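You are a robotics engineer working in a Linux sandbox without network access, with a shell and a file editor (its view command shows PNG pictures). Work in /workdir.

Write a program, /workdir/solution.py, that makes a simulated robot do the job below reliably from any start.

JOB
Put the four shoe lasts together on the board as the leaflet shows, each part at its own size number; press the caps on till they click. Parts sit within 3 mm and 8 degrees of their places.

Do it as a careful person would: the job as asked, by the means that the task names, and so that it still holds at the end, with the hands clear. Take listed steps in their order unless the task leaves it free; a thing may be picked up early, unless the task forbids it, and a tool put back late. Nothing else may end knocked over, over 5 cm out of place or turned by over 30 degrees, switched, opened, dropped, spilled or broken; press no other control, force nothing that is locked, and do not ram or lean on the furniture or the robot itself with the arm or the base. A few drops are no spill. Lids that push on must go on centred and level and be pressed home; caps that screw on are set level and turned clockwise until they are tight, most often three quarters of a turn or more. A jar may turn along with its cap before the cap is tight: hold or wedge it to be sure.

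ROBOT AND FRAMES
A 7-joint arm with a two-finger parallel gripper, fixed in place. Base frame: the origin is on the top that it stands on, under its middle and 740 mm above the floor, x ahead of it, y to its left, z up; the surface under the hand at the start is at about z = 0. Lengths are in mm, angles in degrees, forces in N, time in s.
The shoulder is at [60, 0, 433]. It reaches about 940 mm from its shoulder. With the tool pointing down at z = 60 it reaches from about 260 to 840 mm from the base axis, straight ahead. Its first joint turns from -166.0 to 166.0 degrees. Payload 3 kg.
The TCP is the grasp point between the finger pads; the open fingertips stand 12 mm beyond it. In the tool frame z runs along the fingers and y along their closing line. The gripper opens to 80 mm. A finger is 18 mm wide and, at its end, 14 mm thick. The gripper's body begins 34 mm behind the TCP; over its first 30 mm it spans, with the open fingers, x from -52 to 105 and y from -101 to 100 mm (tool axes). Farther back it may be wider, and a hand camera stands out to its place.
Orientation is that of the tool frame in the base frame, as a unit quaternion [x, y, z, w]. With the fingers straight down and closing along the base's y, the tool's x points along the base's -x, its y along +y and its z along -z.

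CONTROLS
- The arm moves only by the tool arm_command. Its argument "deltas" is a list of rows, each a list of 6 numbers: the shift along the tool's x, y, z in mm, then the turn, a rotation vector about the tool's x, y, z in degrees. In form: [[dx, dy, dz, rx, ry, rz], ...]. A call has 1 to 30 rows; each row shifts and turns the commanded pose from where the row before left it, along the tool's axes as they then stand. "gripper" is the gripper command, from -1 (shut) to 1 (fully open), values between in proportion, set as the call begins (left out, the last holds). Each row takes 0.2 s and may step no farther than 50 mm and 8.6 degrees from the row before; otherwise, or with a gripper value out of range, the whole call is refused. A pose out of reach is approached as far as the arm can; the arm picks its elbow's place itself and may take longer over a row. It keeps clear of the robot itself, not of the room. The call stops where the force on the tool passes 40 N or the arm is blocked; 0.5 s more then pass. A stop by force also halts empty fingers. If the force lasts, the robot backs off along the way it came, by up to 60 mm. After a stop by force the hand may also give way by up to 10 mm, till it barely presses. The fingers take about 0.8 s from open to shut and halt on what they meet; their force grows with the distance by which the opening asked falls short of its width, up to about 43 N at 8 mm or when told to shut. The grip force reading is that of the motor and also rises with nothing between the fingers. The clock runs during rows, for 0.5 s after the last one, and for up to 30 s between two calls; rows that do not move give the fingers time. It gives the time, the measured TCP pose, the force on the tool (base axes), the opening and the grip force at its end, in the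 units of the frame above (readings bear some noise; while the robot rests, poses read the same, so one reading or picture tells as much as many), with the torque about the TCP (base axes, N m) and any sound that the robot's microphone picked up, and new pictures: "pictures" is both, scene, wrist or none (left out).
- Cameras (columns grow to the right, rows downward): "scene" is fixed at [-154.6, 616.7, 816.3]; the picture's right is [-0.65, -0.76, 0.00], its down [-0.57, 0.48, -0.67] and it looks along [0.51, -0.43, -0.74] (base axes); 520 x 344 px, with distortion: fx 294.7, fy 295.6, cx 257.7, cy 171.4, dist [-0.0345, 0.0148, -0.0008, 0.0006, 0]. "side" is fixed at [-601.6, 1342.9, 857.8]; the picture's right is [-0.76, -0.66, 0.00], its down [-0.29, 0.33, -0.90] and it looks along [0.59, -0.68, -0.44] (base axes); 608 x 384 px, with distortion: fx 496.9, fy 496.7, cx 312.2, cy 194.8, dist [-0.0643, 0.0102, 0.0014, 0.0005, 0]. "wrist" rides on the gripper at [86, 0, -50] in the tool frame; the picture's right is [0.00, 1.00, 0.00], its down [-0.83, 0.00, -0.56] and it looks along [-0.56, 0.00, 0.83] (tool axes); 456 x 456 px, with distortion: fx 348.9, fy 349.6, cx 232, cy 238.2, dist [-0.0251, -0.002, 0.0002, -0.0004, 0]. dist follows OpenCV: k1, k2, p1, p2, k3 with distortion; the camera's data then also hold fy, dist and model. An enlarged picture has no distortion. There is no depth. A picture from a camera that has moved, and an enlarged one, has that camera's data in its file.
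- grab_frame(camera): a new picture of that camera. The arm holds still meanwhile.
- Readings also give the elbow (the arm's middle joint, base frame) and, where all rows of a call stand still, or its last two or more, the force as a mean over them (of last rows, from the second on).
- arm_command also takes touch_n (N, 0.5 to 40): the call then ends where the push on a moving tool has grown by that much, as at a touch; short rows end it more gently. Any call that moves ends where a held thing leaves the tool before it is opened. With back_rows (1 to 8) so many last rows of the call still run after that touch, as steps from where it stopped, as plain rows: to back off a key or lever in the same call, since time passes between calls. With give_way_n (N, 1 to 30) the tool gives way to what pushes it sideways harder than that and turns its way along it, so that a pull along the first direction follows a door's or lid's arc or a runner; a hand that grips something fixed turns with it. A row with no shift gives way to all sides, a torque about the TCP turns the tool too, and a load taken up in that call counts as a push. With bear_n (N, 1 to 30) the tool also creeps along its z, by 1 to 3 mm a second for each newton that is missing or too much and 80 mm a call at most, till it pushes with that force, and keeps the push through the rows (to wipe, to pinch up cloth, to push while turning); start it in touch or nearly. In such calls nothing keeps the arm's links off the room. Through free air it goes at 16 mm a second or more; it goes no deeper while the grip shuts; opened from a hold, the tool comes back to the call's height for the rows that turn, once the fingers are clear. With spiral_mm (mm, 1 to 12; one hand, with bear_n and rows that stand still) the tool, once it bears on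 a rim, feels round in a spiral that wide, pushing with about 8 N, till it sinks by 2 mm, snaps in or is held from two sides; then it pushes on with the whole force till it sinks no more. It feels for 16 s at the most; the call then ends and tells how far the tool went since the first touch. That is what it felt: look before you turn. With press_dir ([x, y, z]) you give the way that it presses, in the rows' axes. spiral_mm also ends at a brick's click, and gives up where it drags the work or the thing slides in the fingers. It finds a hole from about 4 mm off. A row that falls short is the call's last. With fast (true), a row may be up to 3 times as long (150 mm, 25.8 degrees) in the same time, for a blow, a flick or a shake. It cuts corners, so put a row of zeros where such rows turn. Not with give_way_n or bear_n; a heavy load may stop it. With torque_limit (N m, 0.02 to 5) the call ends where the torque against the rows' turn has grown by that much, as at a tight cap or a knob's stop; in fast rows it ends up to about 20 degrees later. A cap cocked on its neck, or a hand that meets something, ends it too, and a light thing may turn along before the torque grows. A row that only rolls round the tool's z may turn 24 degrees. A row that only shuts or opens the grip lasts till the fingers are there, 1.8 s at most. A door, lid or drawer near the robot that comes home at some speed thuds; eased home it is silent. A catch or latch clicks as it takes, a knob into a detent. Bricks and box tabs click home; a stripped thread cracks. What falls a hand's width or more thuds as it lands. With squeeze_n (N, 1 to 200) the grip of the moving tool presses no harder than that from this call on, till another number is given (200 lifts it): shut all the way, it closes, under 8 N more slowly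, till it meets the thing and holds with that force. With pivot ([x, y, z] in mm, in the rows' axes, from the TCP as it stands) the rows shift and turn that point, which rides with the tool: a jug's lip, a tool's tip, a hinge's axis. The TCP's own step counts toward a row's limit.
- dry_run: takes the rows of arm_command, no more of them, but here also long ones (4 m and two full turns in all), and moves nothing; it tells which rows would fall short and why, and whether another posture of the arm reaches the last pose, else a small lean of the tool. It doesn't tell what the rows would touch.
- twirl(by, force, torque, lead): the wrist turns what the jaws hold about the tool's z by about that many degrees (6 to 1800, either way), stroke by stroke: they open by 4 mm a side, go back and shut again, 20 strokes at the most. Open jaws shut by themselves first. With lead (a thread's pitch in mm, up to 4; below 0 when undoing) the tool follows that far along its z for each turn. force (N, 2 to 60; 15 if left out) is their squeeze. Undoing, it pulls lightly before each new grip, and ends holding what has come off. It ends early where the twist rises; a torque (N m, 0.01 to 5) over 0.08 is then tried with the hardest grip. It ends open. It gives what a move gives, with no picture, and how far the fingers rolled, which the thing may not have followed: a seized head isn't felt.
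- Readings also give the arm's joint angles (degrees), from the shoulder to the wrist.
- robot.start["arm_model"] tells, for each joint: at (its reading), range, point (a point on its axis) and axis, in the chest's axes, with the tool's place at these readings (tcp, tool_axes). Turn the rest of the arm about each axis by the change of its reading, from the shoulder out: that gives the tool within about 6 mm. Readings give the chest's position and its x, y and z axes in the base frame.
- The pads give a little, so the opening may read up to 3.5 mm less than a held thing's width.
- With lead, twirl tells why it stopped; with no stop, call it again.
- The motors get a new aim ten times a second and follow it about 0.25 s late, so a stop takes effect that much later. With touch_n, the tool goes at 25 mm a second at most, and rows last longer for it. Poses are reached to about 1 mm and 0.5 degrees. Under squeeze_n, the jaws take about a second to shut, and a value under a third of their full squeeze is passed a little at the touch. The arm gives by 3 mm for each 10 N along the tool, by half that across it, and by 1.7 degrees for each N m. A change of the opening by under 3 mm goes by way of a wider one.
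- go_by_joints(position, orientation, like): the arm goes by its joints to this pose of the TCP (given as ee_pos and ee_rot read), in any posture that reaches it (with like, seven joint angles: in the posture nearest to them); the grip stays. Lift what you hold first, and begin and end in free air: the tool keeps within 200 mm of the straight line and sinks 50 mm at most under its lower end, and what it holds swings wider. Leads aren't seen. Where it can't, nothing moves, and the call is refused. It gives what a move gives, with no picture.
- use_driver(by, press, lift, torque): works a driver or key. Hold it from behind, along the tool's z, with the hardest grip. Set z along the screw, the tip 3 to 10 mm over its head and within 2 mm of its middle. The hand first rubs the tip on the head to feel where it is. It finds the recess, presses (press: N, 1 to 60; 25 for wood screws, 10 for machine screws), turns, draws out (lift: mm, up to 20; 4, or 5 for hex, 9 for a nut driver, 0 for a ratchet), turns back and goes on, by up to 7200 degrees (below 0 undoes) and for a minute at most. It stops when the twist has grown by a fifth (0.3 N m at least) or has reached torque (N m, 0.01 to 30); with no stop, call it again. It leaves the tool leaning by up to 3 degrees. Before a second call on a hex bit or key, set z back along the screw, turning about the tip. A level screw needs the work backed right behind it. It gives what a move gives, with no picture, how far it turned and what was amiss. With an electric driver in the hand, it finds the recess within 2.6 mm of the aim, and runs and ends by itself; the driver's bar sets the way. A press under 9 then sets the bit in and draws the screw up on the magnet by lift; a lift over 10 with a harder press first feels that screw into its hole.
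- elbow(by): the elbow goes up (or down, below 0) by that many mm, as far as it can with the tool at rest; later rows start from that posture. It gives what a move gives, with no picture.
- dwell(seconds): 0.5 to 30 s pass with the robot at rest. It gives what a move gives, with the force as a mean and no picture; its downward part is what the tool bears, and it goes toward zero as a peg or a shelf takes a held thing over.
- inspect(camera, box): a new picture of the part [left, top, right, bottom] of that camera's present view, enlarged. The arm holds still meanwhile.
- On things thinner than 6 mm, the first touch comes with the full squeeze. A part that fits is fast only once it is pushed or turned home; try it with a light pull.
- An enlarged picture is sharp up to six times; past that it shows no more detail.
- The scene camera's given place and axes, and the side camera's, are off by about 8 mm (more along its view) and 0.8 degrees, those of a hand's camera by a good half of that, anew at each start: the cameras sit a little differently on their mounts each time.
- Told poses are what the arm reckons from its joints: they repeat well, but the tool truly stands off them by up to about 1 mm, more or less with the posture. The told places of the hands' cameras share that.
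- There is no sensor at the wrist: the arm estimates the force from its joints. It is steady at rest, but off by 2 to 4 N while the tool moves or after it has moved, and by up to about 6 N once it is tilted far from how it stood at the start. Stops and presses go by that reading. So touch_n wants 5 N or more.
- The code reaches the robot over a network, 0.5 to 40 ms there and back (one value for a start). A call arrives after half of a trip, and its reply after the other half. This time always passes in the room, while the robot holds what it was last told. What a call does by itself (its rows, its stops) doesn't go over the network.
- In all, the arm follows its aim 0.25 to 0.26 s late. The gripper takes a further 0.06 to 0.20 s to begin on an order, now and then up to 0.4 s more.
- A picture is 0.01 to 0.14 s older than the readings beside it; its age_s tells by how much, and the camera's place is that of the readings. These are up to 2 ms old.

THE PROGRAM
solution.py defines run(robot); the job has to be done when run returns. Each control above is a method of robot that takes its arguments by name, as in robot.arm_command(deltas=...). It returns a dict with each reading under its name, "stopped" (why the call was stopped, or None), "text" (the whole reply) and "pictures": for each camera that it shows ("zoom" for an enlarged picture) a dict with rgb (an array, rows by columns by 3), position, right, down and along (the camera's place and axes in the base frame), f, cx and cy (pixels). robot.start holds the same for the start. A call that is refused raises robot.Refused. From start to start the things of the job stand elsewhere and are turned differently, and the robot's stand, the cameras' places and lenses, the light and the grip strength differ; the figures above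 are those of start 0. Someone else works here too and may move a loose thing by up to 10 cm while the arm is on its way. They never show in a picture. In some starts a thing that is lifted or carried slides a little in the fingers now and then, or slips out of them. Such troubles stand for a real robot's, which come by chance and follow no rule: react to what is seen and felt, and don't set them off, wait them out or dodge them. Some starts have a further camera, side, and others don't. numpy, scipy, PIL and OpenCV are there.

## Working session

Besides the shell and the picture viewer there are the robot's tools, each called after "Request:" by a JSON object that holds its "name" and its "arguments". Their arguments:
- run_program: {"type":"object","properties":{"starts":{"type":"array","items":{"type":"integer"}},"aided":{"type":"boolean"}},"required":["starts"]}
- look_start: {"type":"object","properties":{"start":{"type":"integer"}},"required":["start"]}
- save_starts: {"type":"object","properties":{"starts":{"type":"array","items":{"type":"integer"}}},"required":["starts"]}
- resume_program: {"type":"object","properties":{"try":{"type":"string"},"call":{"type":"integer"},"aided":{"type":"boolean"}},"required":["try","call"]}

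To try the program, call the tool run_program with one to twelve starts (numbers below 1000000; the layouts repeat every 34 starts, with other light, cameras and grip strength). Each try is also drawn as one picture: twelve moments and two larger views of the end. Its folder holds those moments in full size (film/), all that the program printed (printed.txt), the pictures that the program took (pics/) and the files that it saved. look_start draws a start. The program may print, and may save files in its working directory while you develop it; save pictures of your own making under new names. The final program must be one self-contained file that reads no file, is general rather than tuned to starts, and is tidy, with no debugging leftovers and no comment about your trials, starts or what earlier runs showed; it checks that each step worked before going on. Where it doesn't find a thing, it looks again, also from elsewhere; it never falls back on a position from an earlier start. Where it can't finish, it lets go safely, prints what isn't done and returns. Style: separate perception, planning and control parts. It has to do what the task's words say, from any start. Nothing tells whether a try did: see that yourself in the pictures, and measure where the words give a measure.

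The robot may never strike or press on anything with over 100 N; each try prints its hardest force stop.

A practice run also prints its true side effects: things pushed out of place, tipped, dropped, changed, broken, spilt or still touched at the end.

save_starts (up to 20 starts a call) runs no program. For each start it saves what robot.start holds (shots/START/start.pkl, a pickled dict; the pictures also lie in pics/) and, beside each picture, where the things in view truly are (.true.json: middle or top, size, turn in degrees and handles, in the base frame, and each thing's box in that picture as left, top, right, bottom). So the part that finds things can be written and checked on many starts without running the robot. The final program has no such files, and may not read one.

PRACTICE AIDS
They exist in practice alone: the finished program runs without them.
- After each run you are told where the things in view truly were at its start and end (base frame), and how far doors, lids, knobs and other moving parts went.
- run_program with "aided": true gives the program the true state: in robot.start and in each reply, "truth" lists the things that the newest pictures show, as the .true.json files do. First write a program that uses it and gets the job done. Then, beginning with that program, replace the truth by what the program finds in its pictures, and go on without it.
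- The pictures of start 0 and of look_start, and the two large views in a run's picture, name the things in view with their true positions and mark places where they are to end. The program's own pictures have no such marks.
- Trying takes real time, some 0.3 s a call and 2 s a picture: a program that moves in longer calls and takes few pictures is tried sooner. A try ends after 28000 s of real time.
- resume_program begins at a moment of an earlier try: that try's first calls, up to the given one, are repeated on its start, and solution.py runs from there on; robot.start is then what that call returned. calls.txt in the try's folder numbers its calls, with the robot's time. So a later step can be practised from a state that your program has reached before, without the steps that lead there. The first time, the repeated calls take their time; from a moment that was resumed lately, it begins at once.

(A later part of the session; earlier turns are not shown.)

```bash
cd /workdir && sed -n '660,1000p' solution.py
```

```text
    spaced[np.unique(np.round(points / 1.5), axis=0, return_index=True)[1]] = True
    if thing.kind == HEEL:
        kept &= box_distance(local, SLOT_BOX) > 0
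    total = (kept & spaced).sum()
    kept &= spaced & ~view.marked(pixels, hidden)
    kept &= view.shows(points, blinds + [(frame, box) for box in shape.fittings])
    points, normals, pixels, outward = points[kept], normals[kept], pixels[kept], outward[kept]
    if len(points) < 5:
        return np.zeros((0, 3)), np.zeros((0, 3)), np.zeros(0), 0.0
    distance = np.linalg.norm(points - view.eye, axis=1)
    reach = max(1.5, reach * view.focal[0] / distance.mean())
    offsets = scan_edges(view, pixels, outward, reach, colour_of(thing))
    gaps = (view.rays(pixels + offsets[:, None] * outward) * normals).sum(axis=1) * distance
    return points, normals, gaps, len(points) / total


def colour_of(thing):
    if thing.kind == SEAT:
        return lambda rgb: 1 - greenness(rgb)
    return CAP_COLOUR.get(thing.size) if thing.kind == CAP else greenness


def fit_pose(views, thing, frame, hidden, blinds, slack, axes=None, reaches=(6, 3, 1.5, 1.5)):
    """Move a pose onto the edges in the pictures. slack: how far it may go along and about the given axes."""
    axes = np.eye(3) if axes is None else axes
    moved, match = np.zeros(6), Match(frame)
    for reach in reaches:
        centre = carry(frame, thing.shape.centre)
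        found = [measure_outline(view, thing, frame, reach, mask, blinds) for view, mask in zip(views, hidden)]
        points, normals, gaps = (np.concatenate([one[k] for one in found]) for k in range(3))
        pixel = np.concatenate([np.linalg.norm(one[0] - view.eye, axis=1) / view.focal[0]
                                for one, view in zip(found, views)])
        valid = np.isfinite(gaps)
        if valid.sum() < 8:
            return Match(frame, 0.0, max(one[3] for one in found))
        slopes = np.c_[normals @ axes, np.radians(np.cross(points - centre, normals) @ axes)][valid]
        gaps, noise, step = gaps[valid], 0.25 + 0.35 * pixel[valid], np.zeros(6)
        for tolerance in (reach, reach / 2, reach / 4, reach / 4):
            weights = 0.1 / (noise ** 2 * (1 + (gaps - slopes @ step) ** 2 / (noise ** 2 + tolerance ** 2)) ** 2)
            step = np.linalg.solve(slopes.T * weights @ slopes + np.diag(1 / slack ** 2),
                                   slopes.T * weights @ gaps - moved / slack ** 2)
        moved += step
        frame = shift(*(centre + axes @ step[:3])) @ turn(*(axes @ step[3:])) @ shift(*-centre) @ frame
        support = np.exp(-0.125 * ((gaps - slopes @ step) / noise) ** 2).sum() / len(valid)
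        match = Match(frame, support, max(one[3] for one in found))
    return match


def blobs(mask, least):
    count, labels, stats, _ = cv2.connectedComponentsWithStats(mask.astype(np.uint8))
    return [labels == k for k in range(1, count) if stats[k, cv2.CC_STAT_AREA] >= least]


def blob_centre(blob):
    rows, columns = np.nonzero(blob)
    return np.array([columns.mean(), rows.mean()])


def tangent_planes(view, blob, unsure):
    """Planes through the eye that touch a blob where it is not cut short: rows of outward normal and offset."""
    outward = circle(36)[:, :2]
    pixels = cv2.findNonZero(blob.astype(np.uint8))[:, 0]
    touch = pixels[(pixels @ outward.T).argmax(axis=0)] + 0.5 * outward
    normals = unit(np.cross(view.rays(touch + outward[:, ::-1] * [-1, 1]), view.rays(touch)))
    return np.c_[normals, normals @ view.eye][view.inside(touch) & ~view.marked(touch + 2 * outward, unsure)]


@lru_cache(maxsize=None)
def attitudes(upright):
    """Rotations in even steps: all upright ones, or all there are."""
    if upright:
        return np.array([turn(z=yaw)[:3, :3] for yaw in range(0, 360, 10)])
    downs = [turn(z=side)[:3, :3] @ turn(y=tilt)[:3, 2] for tilt in range(0, 181, 15)
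             for side in np.linspace(0, 360, 4 * round(5 * np.sin(np.radians(tilt))) or 1, endpoint=False)]
    return np.array([(turn(z=yaw) @ levelling(down))[:3, :3] for down in downs for yaw in range(0, 360, 15)])


def guess_poses(planes, shape, ground, upright):
    """Poses on the ground that fit between the planes, each with its misfit (mm); the best first, no two alike."""
    rotations = attitudes(upright)
    firmness = 1e3 if upright else 1.0
    normals = np.vstack([planes[:, :3], [0, 0, -1]])
    weights = np.r_[np.ones(len(planes)), firmness]
    extents = reduce(np.maximum, ((rotations @ point) @ normals.T for point in shape.hull))
    wanted = (np.r_[planes[:, 3], -ground] - extents) * weights
    places = np.linalg.lstsq(normals * weights[:, None], wanted.T, rcond=None)[0].T
    misfits = np.abs(places @ normals.T * weights - wanted).mean(axis=1)
    given = []
    for best in misfits.argsort():
        if all(np.trace(rotations[best].T @ other) < 2.7 for other in given):
            given.append(rotations[best])
            yield misfits[best], pose(places[best], rotations[best])


def shows_number(view, end):
    """Whether the end of a cap that has this pose bears the number; the other end is plain round its hole."""
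    rings = np.array([5.6, 6.4, 7.2])[:, None, None] * circle(48)
    colours = view.sample(view.project(carry(end, rings)))
    shading = ndimage.median_filter(colours, size=(1, 13, 1), mode="wrap")
    return np.percentile(np.abs(colours - shading).max(axis=2) / (shading.max(axis=2) + 10), 94) > 0.11


def lacks_seat(view, seat, hidden):
    """Whether the picture is plain green where the grey seat of a heel should be."""
    points = carry(seat, 4.5 * circle(8))
    if unit(view.eye - seat[:3, 3]) @ seat[:3, 2] < 0.3 or not view.shows(points).all():
        return False
    return view.marked(view.project(points), view.green & ~hidden).all()


def cap_mask(view, size):
    if size in CAP_COLOUR:
        return CAP_COLOUR[size](cv2.GaussianBlur(view.rgb, (0, 0), 0.7)) > 0.5
    paper = cv2.GaussianBlur(view.rgb.min(axis=2), (0, 0), 0.7)
    span = int(view.focal[0] * 4 * CAP_RADIUS / view.eye[2]) | 1
    ground = cv2.blur(cv2.morphologyEx(paper, cv2.MORPH_OPEN, np.ones((span, span))), (span, span))
    brightest = cv2.dilate(paper, np.ones((span, span)))
    return (paper > 1.3 * ground + 8) & (paper > 0.62 * brightest) & (paper > 0.75 * view.rgb.max(axis=2))


def slack_at_rest(thing, frame):
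    if thing.kind in (CAP, SEAT):
        return RESTING * [1, 1, 1, 1, 1, 1e-4 if abs(frame[2, 2]) > 0.9 else 1]
    return RESTING if tilt_of(frame) < 0.1 else np.maximum(RESTING, 1.5)


class Scene:
    """What is known of the table: the board, the leaflet, the wall and the twelve things."""

    def __init__(self, board, leaflet, wall):
        self.board, self.leaflet, self.wall = board, leaflet, wall
        self.things = [Thing(kind, size) for kind in (HEEL, FOREPART, CAP) for size in SIZES]
        self.table = carry(board, corners(BOARD_BOX))[:, :2]

    def thing(self, kind, size):
        return next(thing for thing in self.things if (thing.kind, thing.size) == (kind, size))

    def known(self, but=None):
        return [thing for thing in self.things if thing.pose is not None and thing is not but]

    def missing(self):
        return [thing for thing in self.things if thing.pose is None]

    def lane(self, size):
        return self.board @ shift(y=LANE_Y[size])

    def note_table(self, things):
        """Wherever a thing lies, there is table."""
        self.table = np.vstack([self.table] + [thing.centre[:2] for thing in things])

    def ground(self, points):
        """Height of the surface under one or more points."""
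        return BOARD_TOP * (box_distance(carry(inverse(self.board), points)[..., :2], BOARD_BOX[:, :2]) < 0)

    def strays(self):
        """The loose things that have toppled, or lie on the board or between it and the leaflet."""
        zone = BOARD_BOX[:, :2] - [[100, 0], [0, 0]]
        return [thing for thing in self.known() if not thing.placed and (not thing.upright or box_distance(
            carry(inverse(self.board) @ thing.pose, thing.shape.hull)[:, :2], zone).min() < -8)]

    def off_table(self, point):
        """How far a point lies beyond what is known to be table."""
        return (ConvexHull(self.table).equations @ [*point[:2], 1.0]).max()

    def within_reach(self, point):
        """Whether a point is on or near the table and in front of the arm."""
        offset = (point - SHOULDER)[:2]
        return self.off_table(point) < 400 and np.linalg.norm(offset) < 830 and abs(heading(offset)) < 145

    def board_fittings(self):
        """The pegs and the heads of the bolts, as (pose, box) pairs."""
        pegs = [(self.lane(size) @ shift(x=peg_x(size)), PEG_BOX) for size in SIZES]
        return pegs + [(self.board @ shift(*bolt), BOLT_BOX) for bolt in BOLTS]

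    def fixtures(self, view):
        """Mask of what might pass for a cap: labels, pegs, bolts, and the robot's stand and fingers."""
        boxes = [(self.lane(size), LABEL_BOX) for size in SIZES] + self.board_fittings()
        boxes += [(np.eye(4), STAND_BOX), (np.eye(4), TRUNK_BOX)]
        return view.box_mask(boxes, 2) | view.box_mask(view.fingers, 6)

    def hidden(self, view, thing, frame):
        """Mask of the pixels that tell nothing of the outline of a thing that has this pose."""
        others = self.known(but=thing)
        if thing.kind in (HEEL, FOREPART):
            return view.clutter(others) | leaflet_mask(view, self.leaflet)
        centre = carry(frame, thing.shape.centre)
        sight = np.linspace(centre + 12 * unit(view.eye - centre), view.eye, 60)
        return view.clutter(other for other in others if thing.kind == CAP
                            and other.shape.gaps(carry(inverse(other.pose), sight)).min() < CAP_RADIUS - 2)

    def match(self, views, thing, frame, **options):
        views = [view for view in views if view.inside(view.project(carry(frame, thing.shape.points))).any()]
        if not views:
            return Match(frame)
        options.setdefault("slack", slack_at_rest(thing, frame))
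        hidden = [self.hidden(view, thing, frame) for view in views]
        match = fit_pose(views, thing, frame, hidden, [(self.board @ shift(z=-2.5), BOARD_BOX)], **options)
        if thing.kind == HEEL and any(lacks_seat(view, match.pose @ seat_on_heel(thing.size), mask)
                                      for view, mask in zip(views, hidden)):
            match.support /= 3
        return match

    def best_match(self, views, thing, frames, **options):
        matches = (self.match(views, thing, frame, **options) for frame in frames)
        return max(matches, key=lambda match: match.support, default=Match(None))

    def follow(self, view, thing):
        """Correct a thing's pose by a picture. Returns whether the picture shows it there."""
        match = self.match([view], thing, thing.pose)
        if seen := match.support > 0.5 and match.in_sight > 0.12:
            thing.pose = match.pose
        return seen

    def update(self, view):
        """Follow the loose things in a new picture, drop those that are gone, and look for the missing ones."""
        for thing in self.known():
            if thing.placed or view.shows(carry(thing.pose, thing.shape.points)).mean() < 0.6:
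                continue
            match = self.match([view], thing, thing.pose)
            if match.in_sight > 0.45 and match.support > 0.5:
                thing.pose = match.pose
            elif match.in_sight > 0.45 and match.support < 0.35:
                thing.lose(upset=not thing.upright)
        self.find_parts([view], 0.78)
        self.find_caps([view])

    def part_leads(self, view):
        """The green blobs of a part's size that no known thing accounts for: mask, place and tangent planes."""
        taken = leaflet_mask(view, self.leaflet) | view.clutter(self.known())
        unsure = taken | view.box_mask(view.fingers, 3)
        for blob in blobs(ndimage.binary_opening(view.green & ~taken, iterations=2), 120):
            point = view.on_level(blob_centre(blob), 25.0)
            if 400 < blob.sum() * (np.linalg.norm(point - view.eye) / view.focal[0]) ** 2 < 14000:
                yield blob, point, tangent_planes(view, blob, unsure)

    def find_parts(self, views, least):
        """Give poses to the missing heels and foreparts that stand upright in these views with this much support."""
        wanted = [thing for thing in self.missing() if thing.kind != CAP and not thing.upset]
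        leads = [(view, *lead) for view in views for lead in self.part_leads(view)] if wanted else []
        leads.sort(key=lambda lead: np.linalg.norm(blob_centre(lead[1]) - lead[0].middle))
        finds = []
        for view, blob, point, planes in leads:
            if len(planes) < 18 or any(
                    (view.silhouette(thing.shape, match.pose) & blob).sum() > 0.5 * blob.sum()
                    for thing, match in (max(find.items(), key=lambda item: item[1].support) for find in finds)):
                continue
            guesses = [(misfit, thing, frame) for thing in wanted for misfit, frame in
                       itertools.islice(guess_poses(planes, thing.shape, self.ground(point), upright=True), 3)]
            tried = [(self.match([view], thing, frame), thing)
                     for _, thing, frame in sorted(guesses, key=lambda guess: guess[0])[:9]]
            best, alike = max(tried, key=lambda one: one[0].support)
            if best.support < 0.5 or best.in_sight < 0.5:
                continue
            find = {thing: self.match(views, thing, best.pose @ shift(*(alike.shape.centre - thing.shape.centre)[:2]))
                    for thing in wanted if thing.kind == alike.kind}
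            if max(match.support for match in find.values()) > least:
                finds.append(find)
        support = np.array([[find[thing].support if thing in find else 0 for thing in wanted] for find in finds])
        for row, column in zip(*linear_sum_assignment(-support.reshape(len(finds), len(wanted)))):
            if support[row, column] > least:
                wanted[column].pose = finds[row][wanted[column]].pose

    def cap_leads(self, view, size):
        """Poses of the blobs that have a cap's colour and size and lie on bare table or board."""
        taken = leaflet_mask(view, self.leaflet) | self.fixtures(view) | view.clutter(self.known())
        around = 2 * CAP_RADIUS * circle(24)
        for blob in blobs(ndimage.binary_fill_holes(ndimage.binary_closing(cap_mask(view, size) & ~taken)), 25):
            pixel = blob_centre(blob)
            height = self.ground(view.on_level(pixel, BOARD_TOP))
            point = view.on_level(pixel, height + 0.7 * CAP_HEIGHT)
            square_mm = (np.linalg.norm(point - view.eye) / view.focal[0]) ** 2
            disc = np.pi * cv2.minEnclosingCircle(cv2.findNonZero(blob.astype(np.uint8)))[1] ** 2
            ring = view.sample(view.project(point + around)[None])[0]
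            bare = (np.ptp(ring, axis=1) < 0.18 * ring.max(axis=1) + 2) | (woodness(ring) > 0)
            bare &= np.abs(np.log((ring[:, 1] + 8) / (np.median(ring[:, 1]) + 8))) < 0.3
            bare &= np.abs(np.log((ring + 8) / (np.median(view.rgb[blob], axis=0) + 8))).max(axis=1) > 0.3
            cap_sized = 110 < blob.sum() * square_mm < 750 and blob.sum() > 0.5 * disc
            if cap_sized and bare.mean() > 0.5 and self.within_reach(point):
                yield shift(*point[:2], height)

    def find_caps(self, views):
        """Give poses to the missing caps that these views show, each to the lead that most views agree on."""
        for cap in (thing for thing in self.missing() if thing.kind == CAP and not thing.upset):
            leads = [(view, frame) for view in views for frame in self.cap_leads(view, cap.size)]
            best = 0.0
            for _, frame in leads:
                witnesses = [view for view, other in leads if np.linalg.norm(other[:3, 3] - frame[:3, 3]) < CAP_RADIUS]
                match = self.match(witnesses, cap, frame)
                if match.support > 0.4 and match.support * len(witnesses) > best:
                    cap.pose, best = match.pose, match.support * len(witnesses)

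    def leads(self, view, thing):
        """Places in a view at which a missing thing may lie."""
        if thing.kind == CAP:
            return [carry(frame, thing.shape.centre) for frame in self.cap_leads(view, thing.size)]
        return [point for _, point, _ in self.part_leads(view) if self.within_reach(point)]

    def identify(self, views, point):
        """Give its pose to the loose thing that several views show near a point, in whatever attitude it lies."""
        parts = [thing for thing in self.things if thing.kind != CAP and not thing.placed]
        planes = [planes for view in views for _, place, planes in self.part_leads(view)
                  if np.linalg.norm(place - point) < 45]
        if parts and len(planes) > 1:
            matches = {part: self.part_between(views, part, np.vstack(planes), self.ground(point)) for part in parts}
            part = max(parts, key=lambda one: matches[one].support)
            if matches[part].support > 0.7:
                part.pose, part.upset = self.settled(views, part, matches[part].pose), False
        for cap in (thing for thing in self.missing() if thing.kind == CAP):
            match = self.cap_near(views, cap, point)
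            if match.support > 0.5:
                cap.pose, cap.upset = self.right_way_round(views, cap, match.pose), False

    def part_between(self, views, part, planes, ground):
        guesses = itertools.islice(guess_poses(planes, part.shape, ground, upright=False), 14)
        return self.best_match(views, part, [frame for _, frame in guesses], slack=FREE, reaches=(6, 4, 2, 1.5, 1.5))

    def settled(self, views, part, frame):
        """The pose with its sole flat on the ground if this one is close to that."""
        level = shift(*frame[:2, 3], self.ground(frame[:3, 3])) @ turn(z=heading(frame[:, 0]))
        return self.match(views, part, level).pose if np.abs(difference(level, frame)).max() < 3.5 else frame

    def cap_near(self, views, cap, point):
        """The best match of a cap that lies near a point, on either end or on its rim."""
        places = [place for view in views for place in self.leads(view, cap) if np.linalg.norm(place - point) < 25]
        if len(places) < 2:
            return Match(None)
        flat = shift(*np.median(places, axis=0)[:2], self.ground(point))
        on_rim = [flat @ shift(z=CAP_RADIUS) @ turn(z=yaw) @ turn(y=90) @ shift(z=-CAP_HEIGHT / 2)
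                  for yaw in range(0, 180, 20)]
        return self.best_match(views, cap, [flat] + on_rim, reaches=(4, 2, 1.5, 1.5))

    def right_way_round(self, views, cap, frame):
        """This pose of a cap or the one with its ends swapped, whichever has the number on the side where it is."""
        swap = shift(z=CAP_HEIGHT) @ turn(y=180)
        facing, view, seen = max(((unit(view.eye - one[:3, 3]) @ one[:3, 2], view, one)
                                  for view in views for one in (frame, frame @ swap)), key=lambda option: option[0])
        if facing < 0.35:
            return frame
        return seen if shows_number(view, self.match([view], cap, seen).pose @ shift(z=CAP_HEIGHT)) else seen @ swap
```

```bash
cd /workdir && sed -n '1000,1300p' solution.py
```

```text
# ======================================================================================================================
# Planning
#
# A grasp is the tool's pose in the frame of the thing. A way is a list of tool poses with straight moves between them.
# A posture is the seven joint angles.
# ======================================================================================================================

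OPEN, FINGERTIP = 80.0, 12.0
STAND_OFF = 100.0
ATTEMPTS = 24
DOVETAIL_PLAY = shift(x=0.8)
TWIST_MIDDLE = -JOINT_RANGE[6].mean()
HAND_BOXES = [np.array(box, float) for box in (
    [[-21, -101, -150], [21, 101, -34]],    # palm, with the handle and the cable behind it
    [[-52, -18, -82], [-21, 18, -43]],      # block on the palm
    [[72, -13, -85], [110, 13, -50]],       # camera
    [[21, -13, -99], [82, 13, -68]],        # its stalk
    [[-48, -48, -290], [48, 48, -100]])]    # flange
FOREARM_BOX = np.array([[-55.0, -82.0, -265.0], [55.0, 125.0, 53.0]])
WRIST_BOX = np.array([[0.0, -56.0, -290.0], [136.0, 56.0, -155.0]])


def pointing_down(yaw, pitch=0.0):
    """The tool with its camera looking toward yaw; with pitch above 0 the fingertips lead that way too."""
    return turn(z=yaw) @ turn(y=180.0 - pitch)


def yaw_of(tool):
    return heading(tool[:3, 1]) - 90.0


def bearing_of(tool):
    return heading(tool[:3, 3] - SHOULDER)


def twist_of(tool, near):
    """How far the wrist is wound: the tool's yaw against its bearing from the shoulder."""
    return near + wrapped(yaw_of(tool) - bearing_of(tool) - near)


def around_shoulder(bearing, radius, height=0.0):
    """A pose at this distance from the first joint's axis, with its x pointing away from it."""
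    return shift(*SHOULDER[:2], height) @ turn(z=bearing) @ shift(x=radius)


def line(start, goal, count):
    """The poses of a straight move, without its start."""
    step = difference(start, goal)
    return [stepped(start, step * share) for share in np.linspace(0, 1, count + 1)[1:]]


def upper_rim(box, spacing):
    points = box_points(np.c_[box[:, :2], box[[1, 1], 2]], spacing)
    return points[box_distance(points[:, :2], box[:, :2]) > -1]


BOARD_RIM = np.vstack([upper_rim(BOARD_BOX, 7) - [0, 0, depth] for depth in (0, BOARD_TOP / 2)])
STAND_POINTS = np.vstack([box_points(STAND_BOX, 15), upper_rim(STAND_BOX, 3)])
TRUNK_POINTS = np.vstack([TRUNK_RADIUS * circle(30) + [*SHOULDER[:2], z] for z in np.arange(*TRUNK_BOX[:, 2], 20)])


class Obstacles:
    """All that the arm and its load must keep clear of, as points with a margin each."""

    def __init__(self, scene, without=(), margin=3.0):
        sheet = leaflet_points(np.linspace(-0.5, 0.5, 43)[:, None], np.linspace(0, 1, 41)).reshape(-1, 3)
        strut = box_points(np.array([[-LEAFLET_DEPTH, -20.0, 0.0], [-LEAFLET_LEAN + 30, 20.0, 200.0]]), 20)
        foot = box_points(np.array([[-LEAFLET_DEPTH, -LEAFLET_WIDTH / 2, 0.0], [0.0, LEAFLET_WIDTH / 2, 0.0]]), 15)
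        groups = [(TRUNK_POINTS, 5.0), (STAND_POINTS, 6.0), (box_points(POST_BOX, 25), 20.0),
                  (carry(scene.leaflet, np.vstack([sheet, strut, foot])), margin + 3)]
        groups += [(carry(frame, corners(box)), margin) for frame, box in scene.board_fittings()]
        groups.append((carry(scene.board, BOARD_RIM) - [0, 0, margin], margin))
        groups += [(carry(thing.pose, thing.shape.points), margin) for thing in scene.known() if thing not in without]
        self.points = np.vstack([points for points, _ in groups])
        self.margins = np.concatenate([np.full(len(points), room) for points, room in groups])
        self.arm_margins = np.r_[np.full(len(TRUNK_POINTS), -np.inf), self.margins[len(TRUNK_POINTS):]]
        self.to_board, self.to_wall, self.wall_margin = inverse(scene.board), inverse(scene.wall), margin + 3
        self.tree = KDTree(self.points)

    def _gap(self, frame, box, margins):
        near = self.tree.query_ball_point(carry(frame, box.mean(axis=0)), np.linalg.norm(box[1] - box[0]) / 2 + 30)
        distances = box_distance(carry(inverse(frame), self.points[near]), box) - margins[near]
        outline = carry(frame, corners(box))
        over_ground = min(outline[:, 2].min(), box_distance(carry(self.to_board, outline), BOARD_BOX).min())
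        return min(distances.min(initial=10.0), carry(self.to_wall, outline)[:, 0].min() - self.wall_margin,
                   5 * (over_ground - 1.0))

    def hand_room(self, tool, opening):
        """The least room (mm) beyond the margins that the hand has."""
        return min(self._gap(tool, box, self.margins) for box in finger_boxes(opening) + HAND_BOXES)

    def thing_room(self, shape, frame):
        """How far the nearest point lies outside a thing that has this pose, with no margin."""
        near = self.tree.query_ball_point(carry(frame, shape.centre), np.linalg.norm(np.ptp(shape.box, axis=0)) / 2)
        return shape.gaps(carry(inverse(frame), self.points[near])).min(initial=10.0)

    def wrist_room(self, joints):
        """The least room of forearm and wrist, which the robot keeps off its own trunk by itself."""
        frames, boxes = arm_frames(joints), (FOREARM_BOX, WRIST_BOX)
        return min(min(self._gap(frame, box, self.arm_margins), carry(frame, corners(box))[:, 2].min() - 20.0)
                   for frame, box in zip(frames, boxes))

    def rooms(self, tool, opening, load=None, joints=None):
        """The room of the hand, of the wrist and of the load: a held thing's pose in the tool frame, and its box."""
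        joints = easiest_posture([tool])[1] if joints is None else joints
        return (self.hand_room(tool, opening), -np.inf if joints is None else self.wrist_room(joints),
                self._gap(tool @ load[0], load[1], self.margins) if load else 0.0)


def is_free(rooms):
    """Whether a way with these rooms is free: it may start and end in tight places, but not lead through one."""
    rooms = np.minimum(rooms, 0.0)
    before, after = np.maximum.accumulate(rooms), np.maximum.accumulate(rooms[::-1])[::-1]
    return (rooms >= np.minimum(before, after) - 1.0).all()


def strain(joints):
    """How awkward a posture is, by its swung elbow, its wound wrist and the joints near their ends."""
    margin = np.minimum(joints - JOINT_RANGE[:, 0], JOINT_RANGE[:, 1] - joints)
    cost = (joints[..., 2] / 60) ** 2 + (joints[..., 4] / 100) ** 2 + ((np.maximum(0, 10 - margin) / 6) ** 2).sum(-1)
    return np.where((margin > 1.5).all(axis=-1), cost, np.inf)


def easiest_posture(way):
    """The least strain with which the arm can follow a way, and the posture at its end (None if it can't)."""
    options = np.array([postures(tool) for tool in way])
    cost = strain(options).max(axis=0)
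    return cost.min(), options[-1, cost.argmin()] if np.isfinite(cost.min()) else None


def postures_along(joints, way):
    """The postures in which the arm will follow a way by itself: each is the nearest to the one before."""
    for tool in way:
        options = postures(tool)
        distances = np.linalg.norm(options - joints, axis=1)
        if np.isfinite(distances).any():
            joints = options[np.nanargmin(distances + 1e3 * np.isinf(strain(options)))]
        yield joints


def wrist_clears(joints, way, obstacles):
    """Whether wrist and forearm have room all along a way that starts from this posture."""
    needed = min(0.0, obstacles.wrist_room(joints) - 1.0)
    return all(obstacles.wrist_room(posture) >= needed for posture in postures_along(joints, way))


def swings(start, goal, twists):
    """Ways round the shoulder from start to goal, the most direct one first. twists: the wrist's at both ends."""
    first, last = (np.array([bearing_of(tool), np.linalg.norm((tool[:3, 3] - SHOULDER)[:2]), tool[2, 3], twist, share])
                   for tool, twist, share in zip((start, goal), twists, (0, 1)))
    leans = [turn(z=-yaw_of(tool)) @ pose(rotation=tool[:3, :3]) for tool in (start, goal)]
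    lean = difference(*leans)
    for height, radii in itertools.product((0, 170, 230, 310, 390), ((0, 900), (330, 900), (330, 500), (330, 380))):
        ends = [np.r_[end[0], np.clip(end[1], *radii), max(end[2], height), end[3:]] for end in (first, last)]
        way = []
        for one, other in itertools.pairwise([first, *ends, last]):
            span = other - one
            length = np.linalg.norm([np.radians(span[0]) * max(one[1], other[1]), span[1], span[2]])
            angle = np.hypot(span[0] + span[3], np.linalg.norm(lean[3:]) * span[4])
            count = int(np.ceil(max(length / 44, angle / 8) - 1e-6))
            way += [around_shoulder(*station[:3]) @ turn(z=station[3]) @ stepped(leans[0], lean * station[4])
                    for station in np.linspace(one, other, count + 1)[1:]]
        yield way or [goal]


def free_swings(joints, goal, obstacles, opening, load=None):
    """A few swings from a posture to a pose that are within reach and have room all the way."""
    start = tool_of(joints)
    twist = twist_of(start, -joints[4] - joints[6])
    first = obstacles.rooms(start, opening, load, joints)
    windings = sorted(twist_of(goal, TWIST_MIDDLE) + np.array([-360, 0, 360]), key=lambda end: abs(end - TWIST_MIDDLE))
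    for end in (end for end in windings if abs(end - TWIST_MIDDLE) < 200):
        yield from itertools.islice((way for way in swings(start, goal, (twist, end))
                                     if is_free([first] + [obstacles.rooms(tool, opening, load) for tool in way])), 2)


def cut_up(start, goal, step):
    """The postures from one to another, without the first, so close that no joint turns by more than the step."""
    return np.linspace(start, goal, int(np.ceil(np.abs(goal - start).max() / step)) + 1)[1:]


def joints_have_room(joints, goal, obstacles, opening, load):
    """Whether the arm can go by its joints from one posture to another with room all the way."""
    return goal is not None and is_free([obstacles.rooms(tool_of(between), opening, load, between)
                                         for between in [joints, *cut_up(joints, goal, 4)]])


def relaxed_postures(joints, obstacles, opening, load=None):
    """Easy postures nearby to which the arm can go by its joints."""
    start = tool_of(joints)
    twist = np.clip(twist_of(start, -joints[4] - joints[6]), -100, 190)
    bearing = np.clip(bearing_of(start), -120, 120)
    for radius, height in ((np.linalg.norm((start[:3, 3] - SHOULDER)[:2]), 170), (370, 190), (360, 280), (380, 420)):
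        tool = around_shoulder(bearing, np.clip(radius, 360, 600), max(height, start[2, 3]))
        _, goal = easiest_posture([tool @ pointing_down(twist)])
        if joints_have_room(joints, goal, obstacles, opening, load):
            yield goal


def entry_postures(joints, way, obstacles, opening, load=None):
    """Postures above the start of a way that suit all of that way, and to which the arm can go by its joints."""
    for rise in (40, 120, 200, 280):
        ascent = way[:1] + line(way[0], shift(z=rise) @ way[0], rise // 40)
        _, goal = easiest_posture(way + ascent[-1:])
        if (is_free([obstacles.rooms(tool, opening, load) for tool in ascent])
                and joints_have_room(joints, goal, obstacles, opening, load)):
            yield goal


@dataclass
class Grasp:
    """With aside, the hand comes down off centre along its closing line and the near finger draws the thing in."""
    tool: np.ndarray
    opening: float
    width: float
    cost: float
    aside: float = 0.0

    def at(self, frame):
        """The tool pose for taking a thing that has this pose."""
        return frame @ self.tool @ shift(y=self.aside)


def pinch(position, yaw, pitch):
    """The tool whose fingertips meet at this position."""
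    return shift(*position) @ pointing_down(yaw, pitch) @ shift(z=-FINGERTIP)


def cap_grasps():
    for yaw, pitch in itertools.product(range(0, 360, 10), (0, -15, 15, -30, 30)):
        slant = np.sin(np.radians(pitch))
        tool = pinch((0, 0, 2.2 + (9 - 7 * abs(slant)) * abs(slant)), yaw, pitch) @ shift(x=-7 * slant)
        yield Grasp(tool, 40.0, 2 * CAP_RADIUS, abs(pitch) / 10)


def part_grasps(kind, size):
    """Grasps across the part, best low down and near its centre of mass, with the camera facing the joint."""
    length, height = last_length(size), joint_height(size)
    if kind == HEEL:
        spots = [(-0.19 * length, height - below, cost) for below, cost in ((32, 0), (27, 0.7), (21, 1.6))]
        spots.append((-13.0, height - 26, 2))
        stances = list(itertools.product((180, 0), (0, -15, 15, -30, 30)))
    else:
        spots = [(share * length, z, aft + high) for share, aft in ((0.135, 0), (0.085, 1.5))
                 for z, high in ((height / 2 - 11.2, 0), (height / 3 + 2, 4.5))]
        stances = [(0, pitch) for pitch in (0, 8, -15, 15, -30)]
    for (x, z, cost), (yaw, pitch), room in itertools.product(spots, stances, (18.0, 9.0)):
        _, half, _, top, _, exponent = last_profile(size, JOINT + (x + np.array([0.0, 9.0])) / length)
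        width = 2 * (half * (1 - (z / top) ** exponent) ** (1 / exponent)).max()
        yield Grasp(pinch((x, 0, z), yaw, pitch), min(OPEN, 2 * half.max() + room), width,
                    cost + abs(pitch) / 10 + 2 * (yaw != stances[0][0]) + (room < 18))


@lru_cache(maxsize=None)
def fitting_grasps(kind, size):
    """The grasps on an upright thing with which it can be assembled."""
    return list(cap_grasps() if kind == CAP else part_grasps(kind, size))


def pinch_lines(thing):
    """Lines along which the fingers can close on a thing: a point, a direction and a cost."""
    if thing.kind == CAP:
        directions = [(turn(z=yaw) @ turn(x=roll))[:3, 1] for yaw in range(0, 180, 10) for roll in (0, 8, -8)]
        return [(thing.centre, direction, 6 * abs(direction @ thing.pose[:3, 2])) for direction in directions]
    length, height = last_length(thing.size), joint_height(thing.size)
    if thing.kind == HEEL:
        points = [((-0.19 * length, 0, 0.38 * height), 0), ((-13, 0, 0.5 * height), 2.5)]
        turns = [(0, 0, 0), (0, 90, 0.5), (90, 0, 3), (10, 0, 2), (20, 0, 3), (0, 20, 4)]
    else:
        points = [((0.2 * length, -1, 12), 0), ((0.1 * length, 0, 14), 2), ((0.33 * length, -1, 8), 2.5)]
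        turns = [(0, 0, 0), (90, 0, 1.5), (10, 0, 1), (20, 0, 1.5), (40, 0, 2.5), (0, 18, 4), (0, 35, 6)]
    turns += [(-roll, -yaw, cost) for roll, yaw, cost in turns if (roll + yaw) % 90]
    return [(carry(thing.pose, point), (thing.pose @ turn(x=roll, z=yaw))[:3, 1], aside + askew)
            for point, aside in points for roll, yaw, askew in turns]


@lru_cache(maxsize=None)
def hand_corners(opening):
    return np.vstack([corners(box) for box in finger_boxes(opening) + HAND_BOXES])


def deepest_grasp(thing, aim, ground, room, height):
    """The grasp nearest to a tool pose that keeps this height over the ground; None if it is too shallow."""
    skin = carry(inverse(aim) @ thing.pose, thing.shape.skin)
    grasps = []
    for x in (0.0, -4.0, 4.0, -8.0, 8.0):
        between, beneath = (skin[np.abs(skin[:, 0] - x) < half] for half in (10.5, 24.0))
        near = between[np.abs(between[:, 2]) < FINGERTIP, 1]
        y = (near.min() + near.max()) / 2
        opening = min(OPEN, round(2 * np.abs(between[between[:, 2] < FINGERTIP + 2, 1] - y).max() + room))
        hand = carry(aim @ shift(x, y), hand_corners(opening))
        sunk = (ground(hand - 10 * aim[:3, 2]) + height - hand[:, 2]).max()
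        z = min(0.0, sunk / aim[2, 2], beneath[:, 2].min() - HAND_BOXES[0][1, 2] - 2.5)
        held = between[np.abs(between[:, 2] - z - 2) < 10, 1]
        if z > (-13.0 if thing.kind == CAP else -22.0) and opening > np.ptp(near) + 6 and len(held):
            cost = np.hypot(x, z) / 7 + (thing.kind == CAP) * max(0.0, -9.0 - z)
            grasps.append(Grasp(inverse(thing.pose) @ aim @ shift(x, y, z), opening, np.ptp(held), cost))
    return min(grasps, key=lambda grasp: grasp.cost, default=None)
```

```bash
cd /workdir && sed -n '1300,1580p' solution.py
```

```text
def loose_grasps(thing, ground):
    """Grasps from all sides on a thing in any attitude, which serve for moving it or setting it upright."""
    fits = ((20.0, 1.8), (7.0, 1.8), (7.0, 5.3)) if thing.kind == CAP else ((20.0, 1.8), (10.0, 1.8))
    for point, across, cost in pinch_lines(thing):
        if abs(across[2]) > 0.42:
            continue
        for side, pitch, (room, height) in itertools.product((1, -1), range(-50, 36, 5), fits):
            aim = shift(*point) @ pointing_down(heading(side * across) - 90)
            aim = aim @ turn(x=-np.degrees(np.arcsin(side * across[2]))) @ turn(y=-pitch)
            if grasp := deepest_grasp(thing, aim, ground, room, height):
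                grasp.cost += cost + abs(pitch) / 30 + 3 * abs(across[2]) + (room < 20)
                yield grasp
                spare = (OPEN - grasp.opening) / 2
                for aside in (-spare, spare) if room < 20 and spare > 4 else ():
                    yield Grasp(grasp.tool, OPEN, grasp.width, grasp.cost + 2, aside)


@lru_cache(maxsize=None)
def hand_leans():
    """Directions in the tool frame that can be made to point down."""
    return np.array([(turn(y=pitch) @ turn(x=roll))[:3, 2]
                     for pitch, roll in itertools.product(range(-70, 71, 5), range(-48, 49, 8))])


@lru_cache(maxsize=None)
def toppling(shape):
    """A tree of directions in a shape's frame, and the likely cost of how it ends when let go with each one down."""
    cube = box_points(np.outer([-12, 12], [1, 1, 1]), 1)
    tree = KDTree(unit(cube[np.abs(cube).max(axis=1) > 11.5]))
    heights = ((shape.hull - shape.mass) @ tree.data.T).max(axis=0)
    near = tree.query(tree.data, 25)[1]
    lower = near[np.arange(tree.n), heights[near[:, :9]].argmin(axis=1)]
    for _ in range(7):
        lower = lower[lower]
    tilt = np.degrees(np.arccos(-tree.data[lower, 2]))
    return tree, np.where(tilt < 20, 0.0, 4 + tilt / 10)[near].mean(axis=1)


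def landings(shape, in_hand, opening):
    """Costs and poses over the origin in which a held thing can be let go: best upright, or tipping over to that."""
    downs = np.vstack([hand_leans() @ in_hand[:3, :3], [0, 0, -1]])
    lowest, hand = ((points @ downs.T).max(axis=0)
                    for points in (shape.points, carry(inverse(in_hand), hand_corners(opening))))
    drop = np.maximum(0.0, hand + 3.0 - lowest)
    tree, outcomes = toppling(shape)
    tilt, lean = np.degrees(np.arccos(np.clip([-downs[:, 2], downs @ in_hand[2, :3]], -1, 1)))
    costs = outcomes[tree.query(downs)[1]] + np.minimum(tilt, 90) / 12 + drop / 4 + (lean / 45) ** 3
    for best in costs.argsort():
        frame = levelling(downs[best])
        yield costs[best], shift(*-carry(frame, shape.mass)[:2], lowest[best] + drop[best]) @ frame


def backed_off(tool):
    return tool @ shift(z=-STAND_OFF)


def approach(tool):
    """The way straight in to a pose from its stand-off."""
    return [backed_off(tool)] + line(backed_off(tool), tool, 4)


def lift(thing, tool, opening, obstacles):
    """The way out from a grasp: up, as little as gives room for what follows, then back along the fingers."""
    def room(step):
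        load_room = obstacles.thing_room(thing.shape, step @ inverse(tool) @ thing.pose) - 2
        return min(0.0, obstacles.hand_room(step, opening), load_room)

    ways = ([shift(z=rise) @ tool, shift(z=rise) @ backed_off(tool)] for rise in (10, 25, 45, 65, 1))
    return max(ways, key=lambda way: min(map(room, line(tool, way[0], 3)[1:] + line(*way, 8))))


def approach_cost(tool, opening, obstacles, slack=2.5):
    """The cost of going straight in to a pose: high where the hand cuts into the margins, infinite beyond slack."""
    way, room = approach(tool), 0.0
    for step in way[::-1]:
        room = min(room, obstacles.hand_room(step, opening))
        if room < -slack:
            return np.inf
    cost, joints = easiest_posture(way[::2])
    if joints is None or obstacles.wrist_room(joints) < 0:
        return np.inf
    return 0.6 * cost + max(-2 * room, -10 * room - 20)


def goal_of(scene, thing):
    """Where a thing is to end. A heel has some play about its peg, which the forepart is to take out."""
    if thing.kind == HEEL:
        return scene.lane(thing.size)
    heel, peg = scene.thing(HEEL, thing.size).pose, shift(x=peg_x(thing.size))
    if thing.kind == FOREPART:
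        return pose((heel @ peg)[:3, 3], scene.board[:3, :3]) @ inverse(peg) @ DOVETAIL_PLAY
    return heel @ seat_on_heel(thing.size)


def dovetail_way(forepart, joint):
    """The poses of a forepart from where it waits, in sight of the dovetail, to where its tenon has entered.

    Where the robot's stand overhangs the place, it comes from the side with its toe dipped, to pass beneath.
    """
    level, foot = joint @ shift(z=joint_height(forepart.size)), shift(z=TENON_BOX[0, 2])
    column = STAND_BOX + [[0, 0, 0], [0, 0, 500]]

    def first_clear(steps, room):
        return next((step for step in steps
                     if box_distance(carry(level @ step, forepart.shape.skin), column).min() > room), steps[0])

    def dipped(height):
        return first_clear([shift(z=height) @ foot @ turn(y=dip) @ inverse(foot) for dip in range(25)], 2.0)

    waiting = first_clear([shift(22, 0, 6)] + [shift(0, y, 6) for y in sorted(range(-50, 51, 5), key=abs)], 7.0)
    if tilt_of(dipped(6)) > 0:
        steps = [shift(y=waiting[1, 3]) @ dipped(2.5), dipped(2.5), dipped(1.6)]
    else:
        steps = [shift(z=6), shift(z=3)]
    return [level @ step for step in (waiting, *steps, dipped(0.8), dipped(-7.5))]


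def is_at_place(scene, thing):
    """A heel that stands upright near its place can only be on its peg; the others are measured against it."""
    if not thing.upright or not (thing.kind == HEEL or scene.thing(HEEL, thing.size).placed):
        return False
    error = np.linalg.norm(thing.centre - carry(goal_of(scene, thing), thing.shape.centre))
    return error < (6.0 if thing.kind == HEEL else 2.2)


def things_due(scene):
    """The things of the leaflet's earliest unfinished step that are still worth trying, the least troublesome first."""
    left = [thing for thing in scene.things if not thing.placed and thing.failures < ATTEMPTS
            and (thing.kind == HEEL or scene.thing(HEEL, thing.size).placed)]
    return sorted((thing for thing in left if thing.kind == left[0].kind), key=lambda thing: thing.failures)


def goals_for(scene, thing, tool_in_thing):
    """The poses in which a held thing may end: a cap may be turned about its pin to suit the hand."""
    if thing.kind != CAP:
        return [goal_of(scene, thing)]
    return [goal_of(scene, thing) @ turn(z=yaw - yaw_of(tool_in_thing)) for yaw in (180, 0, 135, 225, 90, 270)]


def best_first(options, extra_cost):
    """The options of (cost, option) pairs by their cost plus an extra one, which is only worked out when needed."""
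    queue = [(cost, number, False, option) for number, (cost, option) in enumerate(options)]
    heapq.heapify(queue)
    while queue:
        cost, number, complete, option = heapq.heappop(queue)
        if complete:
            yield option
        elif np.isfinite(cost := cost + extra_cost(option)):
            heapq.heappush(queue, (cost, number, True, option))


def repeats(thing, tool):
    """How often the hand has already come to a thing in about this pose, which is given in the thing's frame."""
    return sum((np.abs(tool - tried) < [0.2, 0.2, 0.2, 4.0]).all() for tried in thing.tried)


def pick_plans(scene, thing, fitting, obstacles=None):
    """Grasps with which the thing can be taken and then assembled (if fitting) or set down; the best one first."""
    obstacles = obstacles or Obstacles(scene, without=[thing])

    def effort(grasp):
        tool, closing = grasp.at(thing.pose), np.linspace(grasp.width, grasp.opening, 3, endpoint=False)
        cost = approach_cost(tool, grasp.opening, obstacles, slack=2.5 if fitting else 3.8)
        if not np.isfinite(cost) or any(obstacles.hand_room(tool, opening) < -4.5 for opening in closing):
            return np.inf
        if not fitting:
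            return cost + next(landings(thing.shape, inverse(grasp.tool), grasp.width + 20))[0]
        costs = (approach_cost(goal @ grasp.tool, grasp.width + 10, obstacles, slack=1.5)
                 for goal in goals_for(scene, thing, grasp.tool))
        return cost + next(filter(np.isfinite, costs), np.inf)

    if fitting:
        grasps = fitting_grasps(thing.kind, thing.size) if thing.upright else []
    else:
        grasps = loose_grasps(thing, scene.ground)
    return best_first([(grasp.cost + 2.5 * repeats(thing, grasp.tool), grasp) for grasp in grasps], effort)


def blockers(scene, thing):
    """The loose neighbours without any one of which the thing could be taken."""
    for other in scene.known(but=thing):
        if (not other.placed and np.linalg.norm(other.centre - thing.centre) < 200
                and next(pick_plans(scene, thing, False, Obstacles(scene, without=[thing, other])), None)):
            yield other


def escapes(scene, thing, obstacles):
    """Costs and shifts by which a thing can slide from a tight place toward open ground."""
    tall = KDTree(15 * np.unique(np.round(obstacles.points[obstacles.points[:, 2] > 3 * BOARD_TOP, :2] / 15), axis=0))
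    needed = min(0.0, obstacles.thing_room(thing.shape, thing.pose)) - 2.0

    def fits(slide):
        return (obstacles.thing_room(thing.shape, shift(*slide) @ thing.pose) > needed
                and scene.off_table(thing.centre + slide) < max(30.0, scene.off_table(thing.centre)))

    def cost(slide):
        return np.linalg.norm(slide) / 50 - np.minimum(110.0, tall.query((thing.centre + slide)[:2], 40)[0]).mean() / 5

    for ahead in circle(24) @ scene.board[:3, :3].T:
        slides = list(itertools.takewhile(fits, np.outer(range(10, 330, 10), ahead)))
        useful = [(cost(slide), slide) for slide in slides[3::4] if cost(slide) < cost(0 * slide)]
        yield from useful[:1] + sorted(useful[1:], key=lambda escape: escape[0])[:2]


def pusher(thing, ahead, rotation, ground, high):
    """The tool that stands behind a thing with shut fingers, ready to push at its centre of mass or near its top."""
    mass, hull = carry(thing.pose, thing.shape.mass), carry(thing.pose, thing.shape.hull)
    tool = shift(*mass) @ rotation @ shift(z=-FINGERTIP)
    tips = carry(tool, np.vstack([corners(box) for box in finger_boxes(0.0)[::2]]))
    back = (tips @ ahead).max() - (hull @ ahead).min() + 6.0
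    height = max(mass[2] - 2.0, ground(mass) + 2.5, high * (hull[:, 2].max() - 12.0))
    return shift(z=height - tips[:, 2].min()) @ shift(*-back * ahead) @ tool


def shoves(scene, thing):
    """Tool poses at the start and at the end of pushes that free a thing which no grasp reaches; the best first."""
    around, along = Obstacles(scene), Obstacles(scene, without=[thing])
    stances = list(itertools.product(range(0, 360, 30), range(-40, 31, 10), (0, -15, 15), {False, thing.kind != CAP}))
    options = []
    for cost, slide in sorted(escapes(scene, thing, along), key=lambda escape: escape[0])[:30]:
        for yaw, pitch, roll, high in stances:
            rotation = pointing_down(heading(slide) + yaw, pitch) @ turn(x=roll)
            start = pusher(thing, unit(slide), rotation, scene.ground, high)
            askew = (abs(pitch) + abs(roll)) / 20 + 2 * (yaw % 90 > 0) + 4 * high
            again = 2.5 * repeats(thing, inverse(thing.pose) @ start)
            options.append((cost + askew + again, (start, shift(*slide) @ start)))

    def effort(ends):
        cost = approach_cost(ends[0], 0.0, around)
        if np.isfinite(cost) and all(along.hand_room(tool, 0.0) > -2.0 for tool in line(*ends, 12)):
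            return cost + approach_cost(ends[1], 0.0, along)
        return np.inf

    return best_first(options, effort)


def free_spots(scene, thing):
    """Spots on the table with room all round, turned so that the thing is handy there; near ones first."""
    others = Obstacles(scene, without=[thing]).points[:, :2]
    others = np.vstack([others, carry(scene.board, box_points(BOARD_BOX, 30))[:, :2]])
    needed, spots = np.linalg.norm(np.ptp(thing.shape.hull[:, :2], axis=0)) / 2 + 12, []
    for angle, radius in itertools.product(range(-120, 121, 4), range(320, 660, 25)):
        frame = around_shoulder(angle, radius)
        room = np.linalg.norm(others - frame[:2, 3], axis=1).min()
        if room > needed and scene.off_table(frame[:3, 3]) < 15:
            spots.append((np.linalg.norm(frame[:3, 3] - thing.centre) + abs(radius - 450) - 6 * min(room, 140), frame))
    ahead = 180 * (thing.kind == HEEL)
    return [frame @ turn(z=yaw + ahead) for _, frame in sorted(spots, key=lambda spot: spot[0])[:20:2]
            for yaw in (90, 135, 45, 180, 0, -45, -90)]


def search_places(last_seen):
    """Points to look at for a missing thing and the sides to look from: where it was, then all over the table."""
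    near = [] if last_seen is None else [(last_seen, side) for side in (0, 180, 90, -90)]
    rings = ((420, 0, range(120, -121, -40)), (190, 180, range(-100, 101, 50)), (720, 0, range(125, -126, -25)),
             (420, 120, range(-100, 101, 40)))
    return near + [(around_shoulder(bearing, radius)[:3, 3], side)
                   for radius, side, bearings in rings for bearing in bearings]


def viewpoints(point, distance, yaws, obstacles):
    """Tool poses from which the camera has a point in the middle of its picture, the handiest first."""
    tools = []
    for yaw, pitch in itertools.product(yaws, (-15, 0, -30, 15)):
        camera = pointing_down(yaw, pitch) @ TOLD_MOUNT
        tool = shift(*(point - distance * camera[:3, 2] - camera[:3, 3])) @ pointing_down(yaw, pitch)
        cramped = max(0.0, 270 - np.linalg.norm((tool[:3, 3] - SHOULDER)[:2])) / 15
        tools.append((abs(pitch + 10) / 10 + abs(wrapped(yaw - yaws[0])) / 60 + cramped, tool))

    def effort(tool):
        return easiest_posture([tool])[0] if min(obstacles.rooms(tool, OPEN)) >= 0 else np.inf

    return best_first(tools, effort)


# ======================================================================================================================
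# Control
# ======================================================================================================================

IN_HAND = np.array([3.0, 0.5, 3.0, 0.7, 6.0, 0.7])
```

```bash
cd /workdir && awk 'length>120{print FILENAME": "FNR}' solution.py; grep -n "DEV\|log(\|keep(\|dump(\|open(\|truth\|import os\|pickle" solution.py; python -m py_compile solution.py && echo compiles; python - <<'EOF'
import ast, re, collections
src=open('solution.py').read()
tree=ast.parse(src)
defined=[]
for n in ast.walk(tree):
    if isinstance(n,(ast.FunctionDef,ast.ClassDef)): defined.append(n.name)
for n in tree.body:
    if isinstance(n,ast.Assign):
        for t in n.targets:
            for m in ast.walk(t):
                if isinstance(m,ast.Name): defined.append(m.id)
    if isinstance(n,(ast.Import,ast.ImportFrom)):
        for a in n.names: defined.append(a.asname or a.name)
cnt=collections.Counter(re.findall(r'[A-Za-z_]\w*',src))
print('unused:',[d for d in set(defined) if cnt[d]<2])
# unused locals
for f in ast.walk(tree):
    if isinstance(f,ast.FunctionDef):
        st={m.id for m in ast.walk(f) if isinstance(m,ast.Name) and isinstance(m.ctx,ast.Store)}
        ld={m.id for m in ast.walk(f) if isinstance(m,ast.Name) and isinstance(m.ctx,ast.Load)}
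        args={a.arg for a in f.args.args}-{'self'}
        u=(st|args)-ld-{'_'}
        if u: print(f.name,u)
# undefined globals
import builtins
names={m.id for m in ast.walk(tree) if isinstance(m,ast.Name) and isinstance(m.ctx,ast.Load)}
stores={m.id for m in ast.walk(tree) if isinstance(m,ast.Name) and isinstance(m.ctx,ast.Store)}|{a.arg for a in ast.walk(tree) if isinstance(a,ast.arg)}|set(defined)|{h.name for h in ast.walk(tree) if isinstance(h,ast.ExceptHandler)}
print('undefined:',names-stores-set(dir(builtins)))
EOF
tail -32 solution.py; grep -n "#" solution.py | grep -v "# ====\|# ----" | cut -c1-140
```

```text
600:                          lambda paper, ground: np.clip(np.log(paper.min(axis=-1) / ground.min(axis=-1)), -0.4, 0.4))
616:                     lambda table, wall: np.minimum(np.abs(np.log(table / wall)).max(axis=-1), 0.4),
639:        fall = np.tanh(np.linalg.norm(np.log((smooth[:, 5:-11] + 12) / (smooth[:, 11:-5] + 12)), axis=2) / 0.5)
934:            bare &= np.abs(np.log((ring[:, 1] + 8) / (np.median(ring[:, 1]) + 8))) < 0.3
935:            bare &= np.abs(np.log((ring + 8) / (np.median(view.rgb[blob], axis=0) + 8))).max(axis=1) > 0.3
compiles
unused: ['run', '__str__']
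undefined: set()
        except Trouble as trouble:
            print(f"{self.current}: {trouble}")
            self.current.failures += 1
            self.recover()

    def inspect(self):
        """Look at each last once more. Returns whether all that was assembled is still at its place."""
        placed = [thing for thing in self.scene.things if thing.placed]
        for size in SIZES:
            views = list(self.looks_at(carry(self.scene.lane(size), [0.0, 0.0, 30.0]), 260, [0], leeway=160))
            for self.current in (thing for thing in placed if thing.size == size):
                if self.current.kind == HEEL or self.scene.thing(HEEL, size).placed:
                    self.attempt(self.confirm, self.current, views)
        return all(thing.placed for thing in placed)

    def work(self):
        self.survey()
        for _ in range(3):
            while due := things_due(self.scene):
                self.attempt(self.advance, due)
            if self.inspect():
                break


def run(robot):
    job = Job(robot)
    try:
        job.work()
    except Trouble as trouble:
        print(trouble)
    left = [str(thing) for thing in job.scene.things if not thing.placed] if job.scene else ["everything"]
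    print("Not done: " + ", ".join(left) if left else "All four lasts are together.")
21:# Geometry
22:#
23:# The frame of a last lies in its sole, in the middle of the joint, with x toward the toe. The board's frame is that of
24:# a last in the middle of the board. The frame of a cap lies in the middle of its open end.
47:# The profile of the smallest last from heel (0) to toe (1). Each section is the upper half of a superellipse.
50:    # along, width, middle, top, sole, exponent
321:# Perception
322:#
323:# Everything is measured with the wrist camera, by laying the known shapes over its pictures.
1002:# Planning
1003:#
1004:# A grasp is the tool's pose in the frame of the thing. A way is a list of tool poses with straight moves between them.
1005:# A posture is the seven joint angles.
1014:    [[-21, -101, -150], [21, 101, -34]],    # palm, with the handle and the cable behind it
1015:    [[-52, -18, -82], [-21, 18, -43]],      # block on the palm
1016:    [[72, -13, -85], [110, 13, -50]],       # camera
1017:    [[21, -13, -99], [82, 13, -68]],        # its stalk
1018:    [[-48, -48, -290], [48, 48, -100]])]    # flange
1577:# Control
1919:            self.held.tried += 3 * self.held.tried[-1:]  # this speaks strongly against the grasp
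2087:                self.held.tried.pop()  # one slip does not yet speak against a grasp
```

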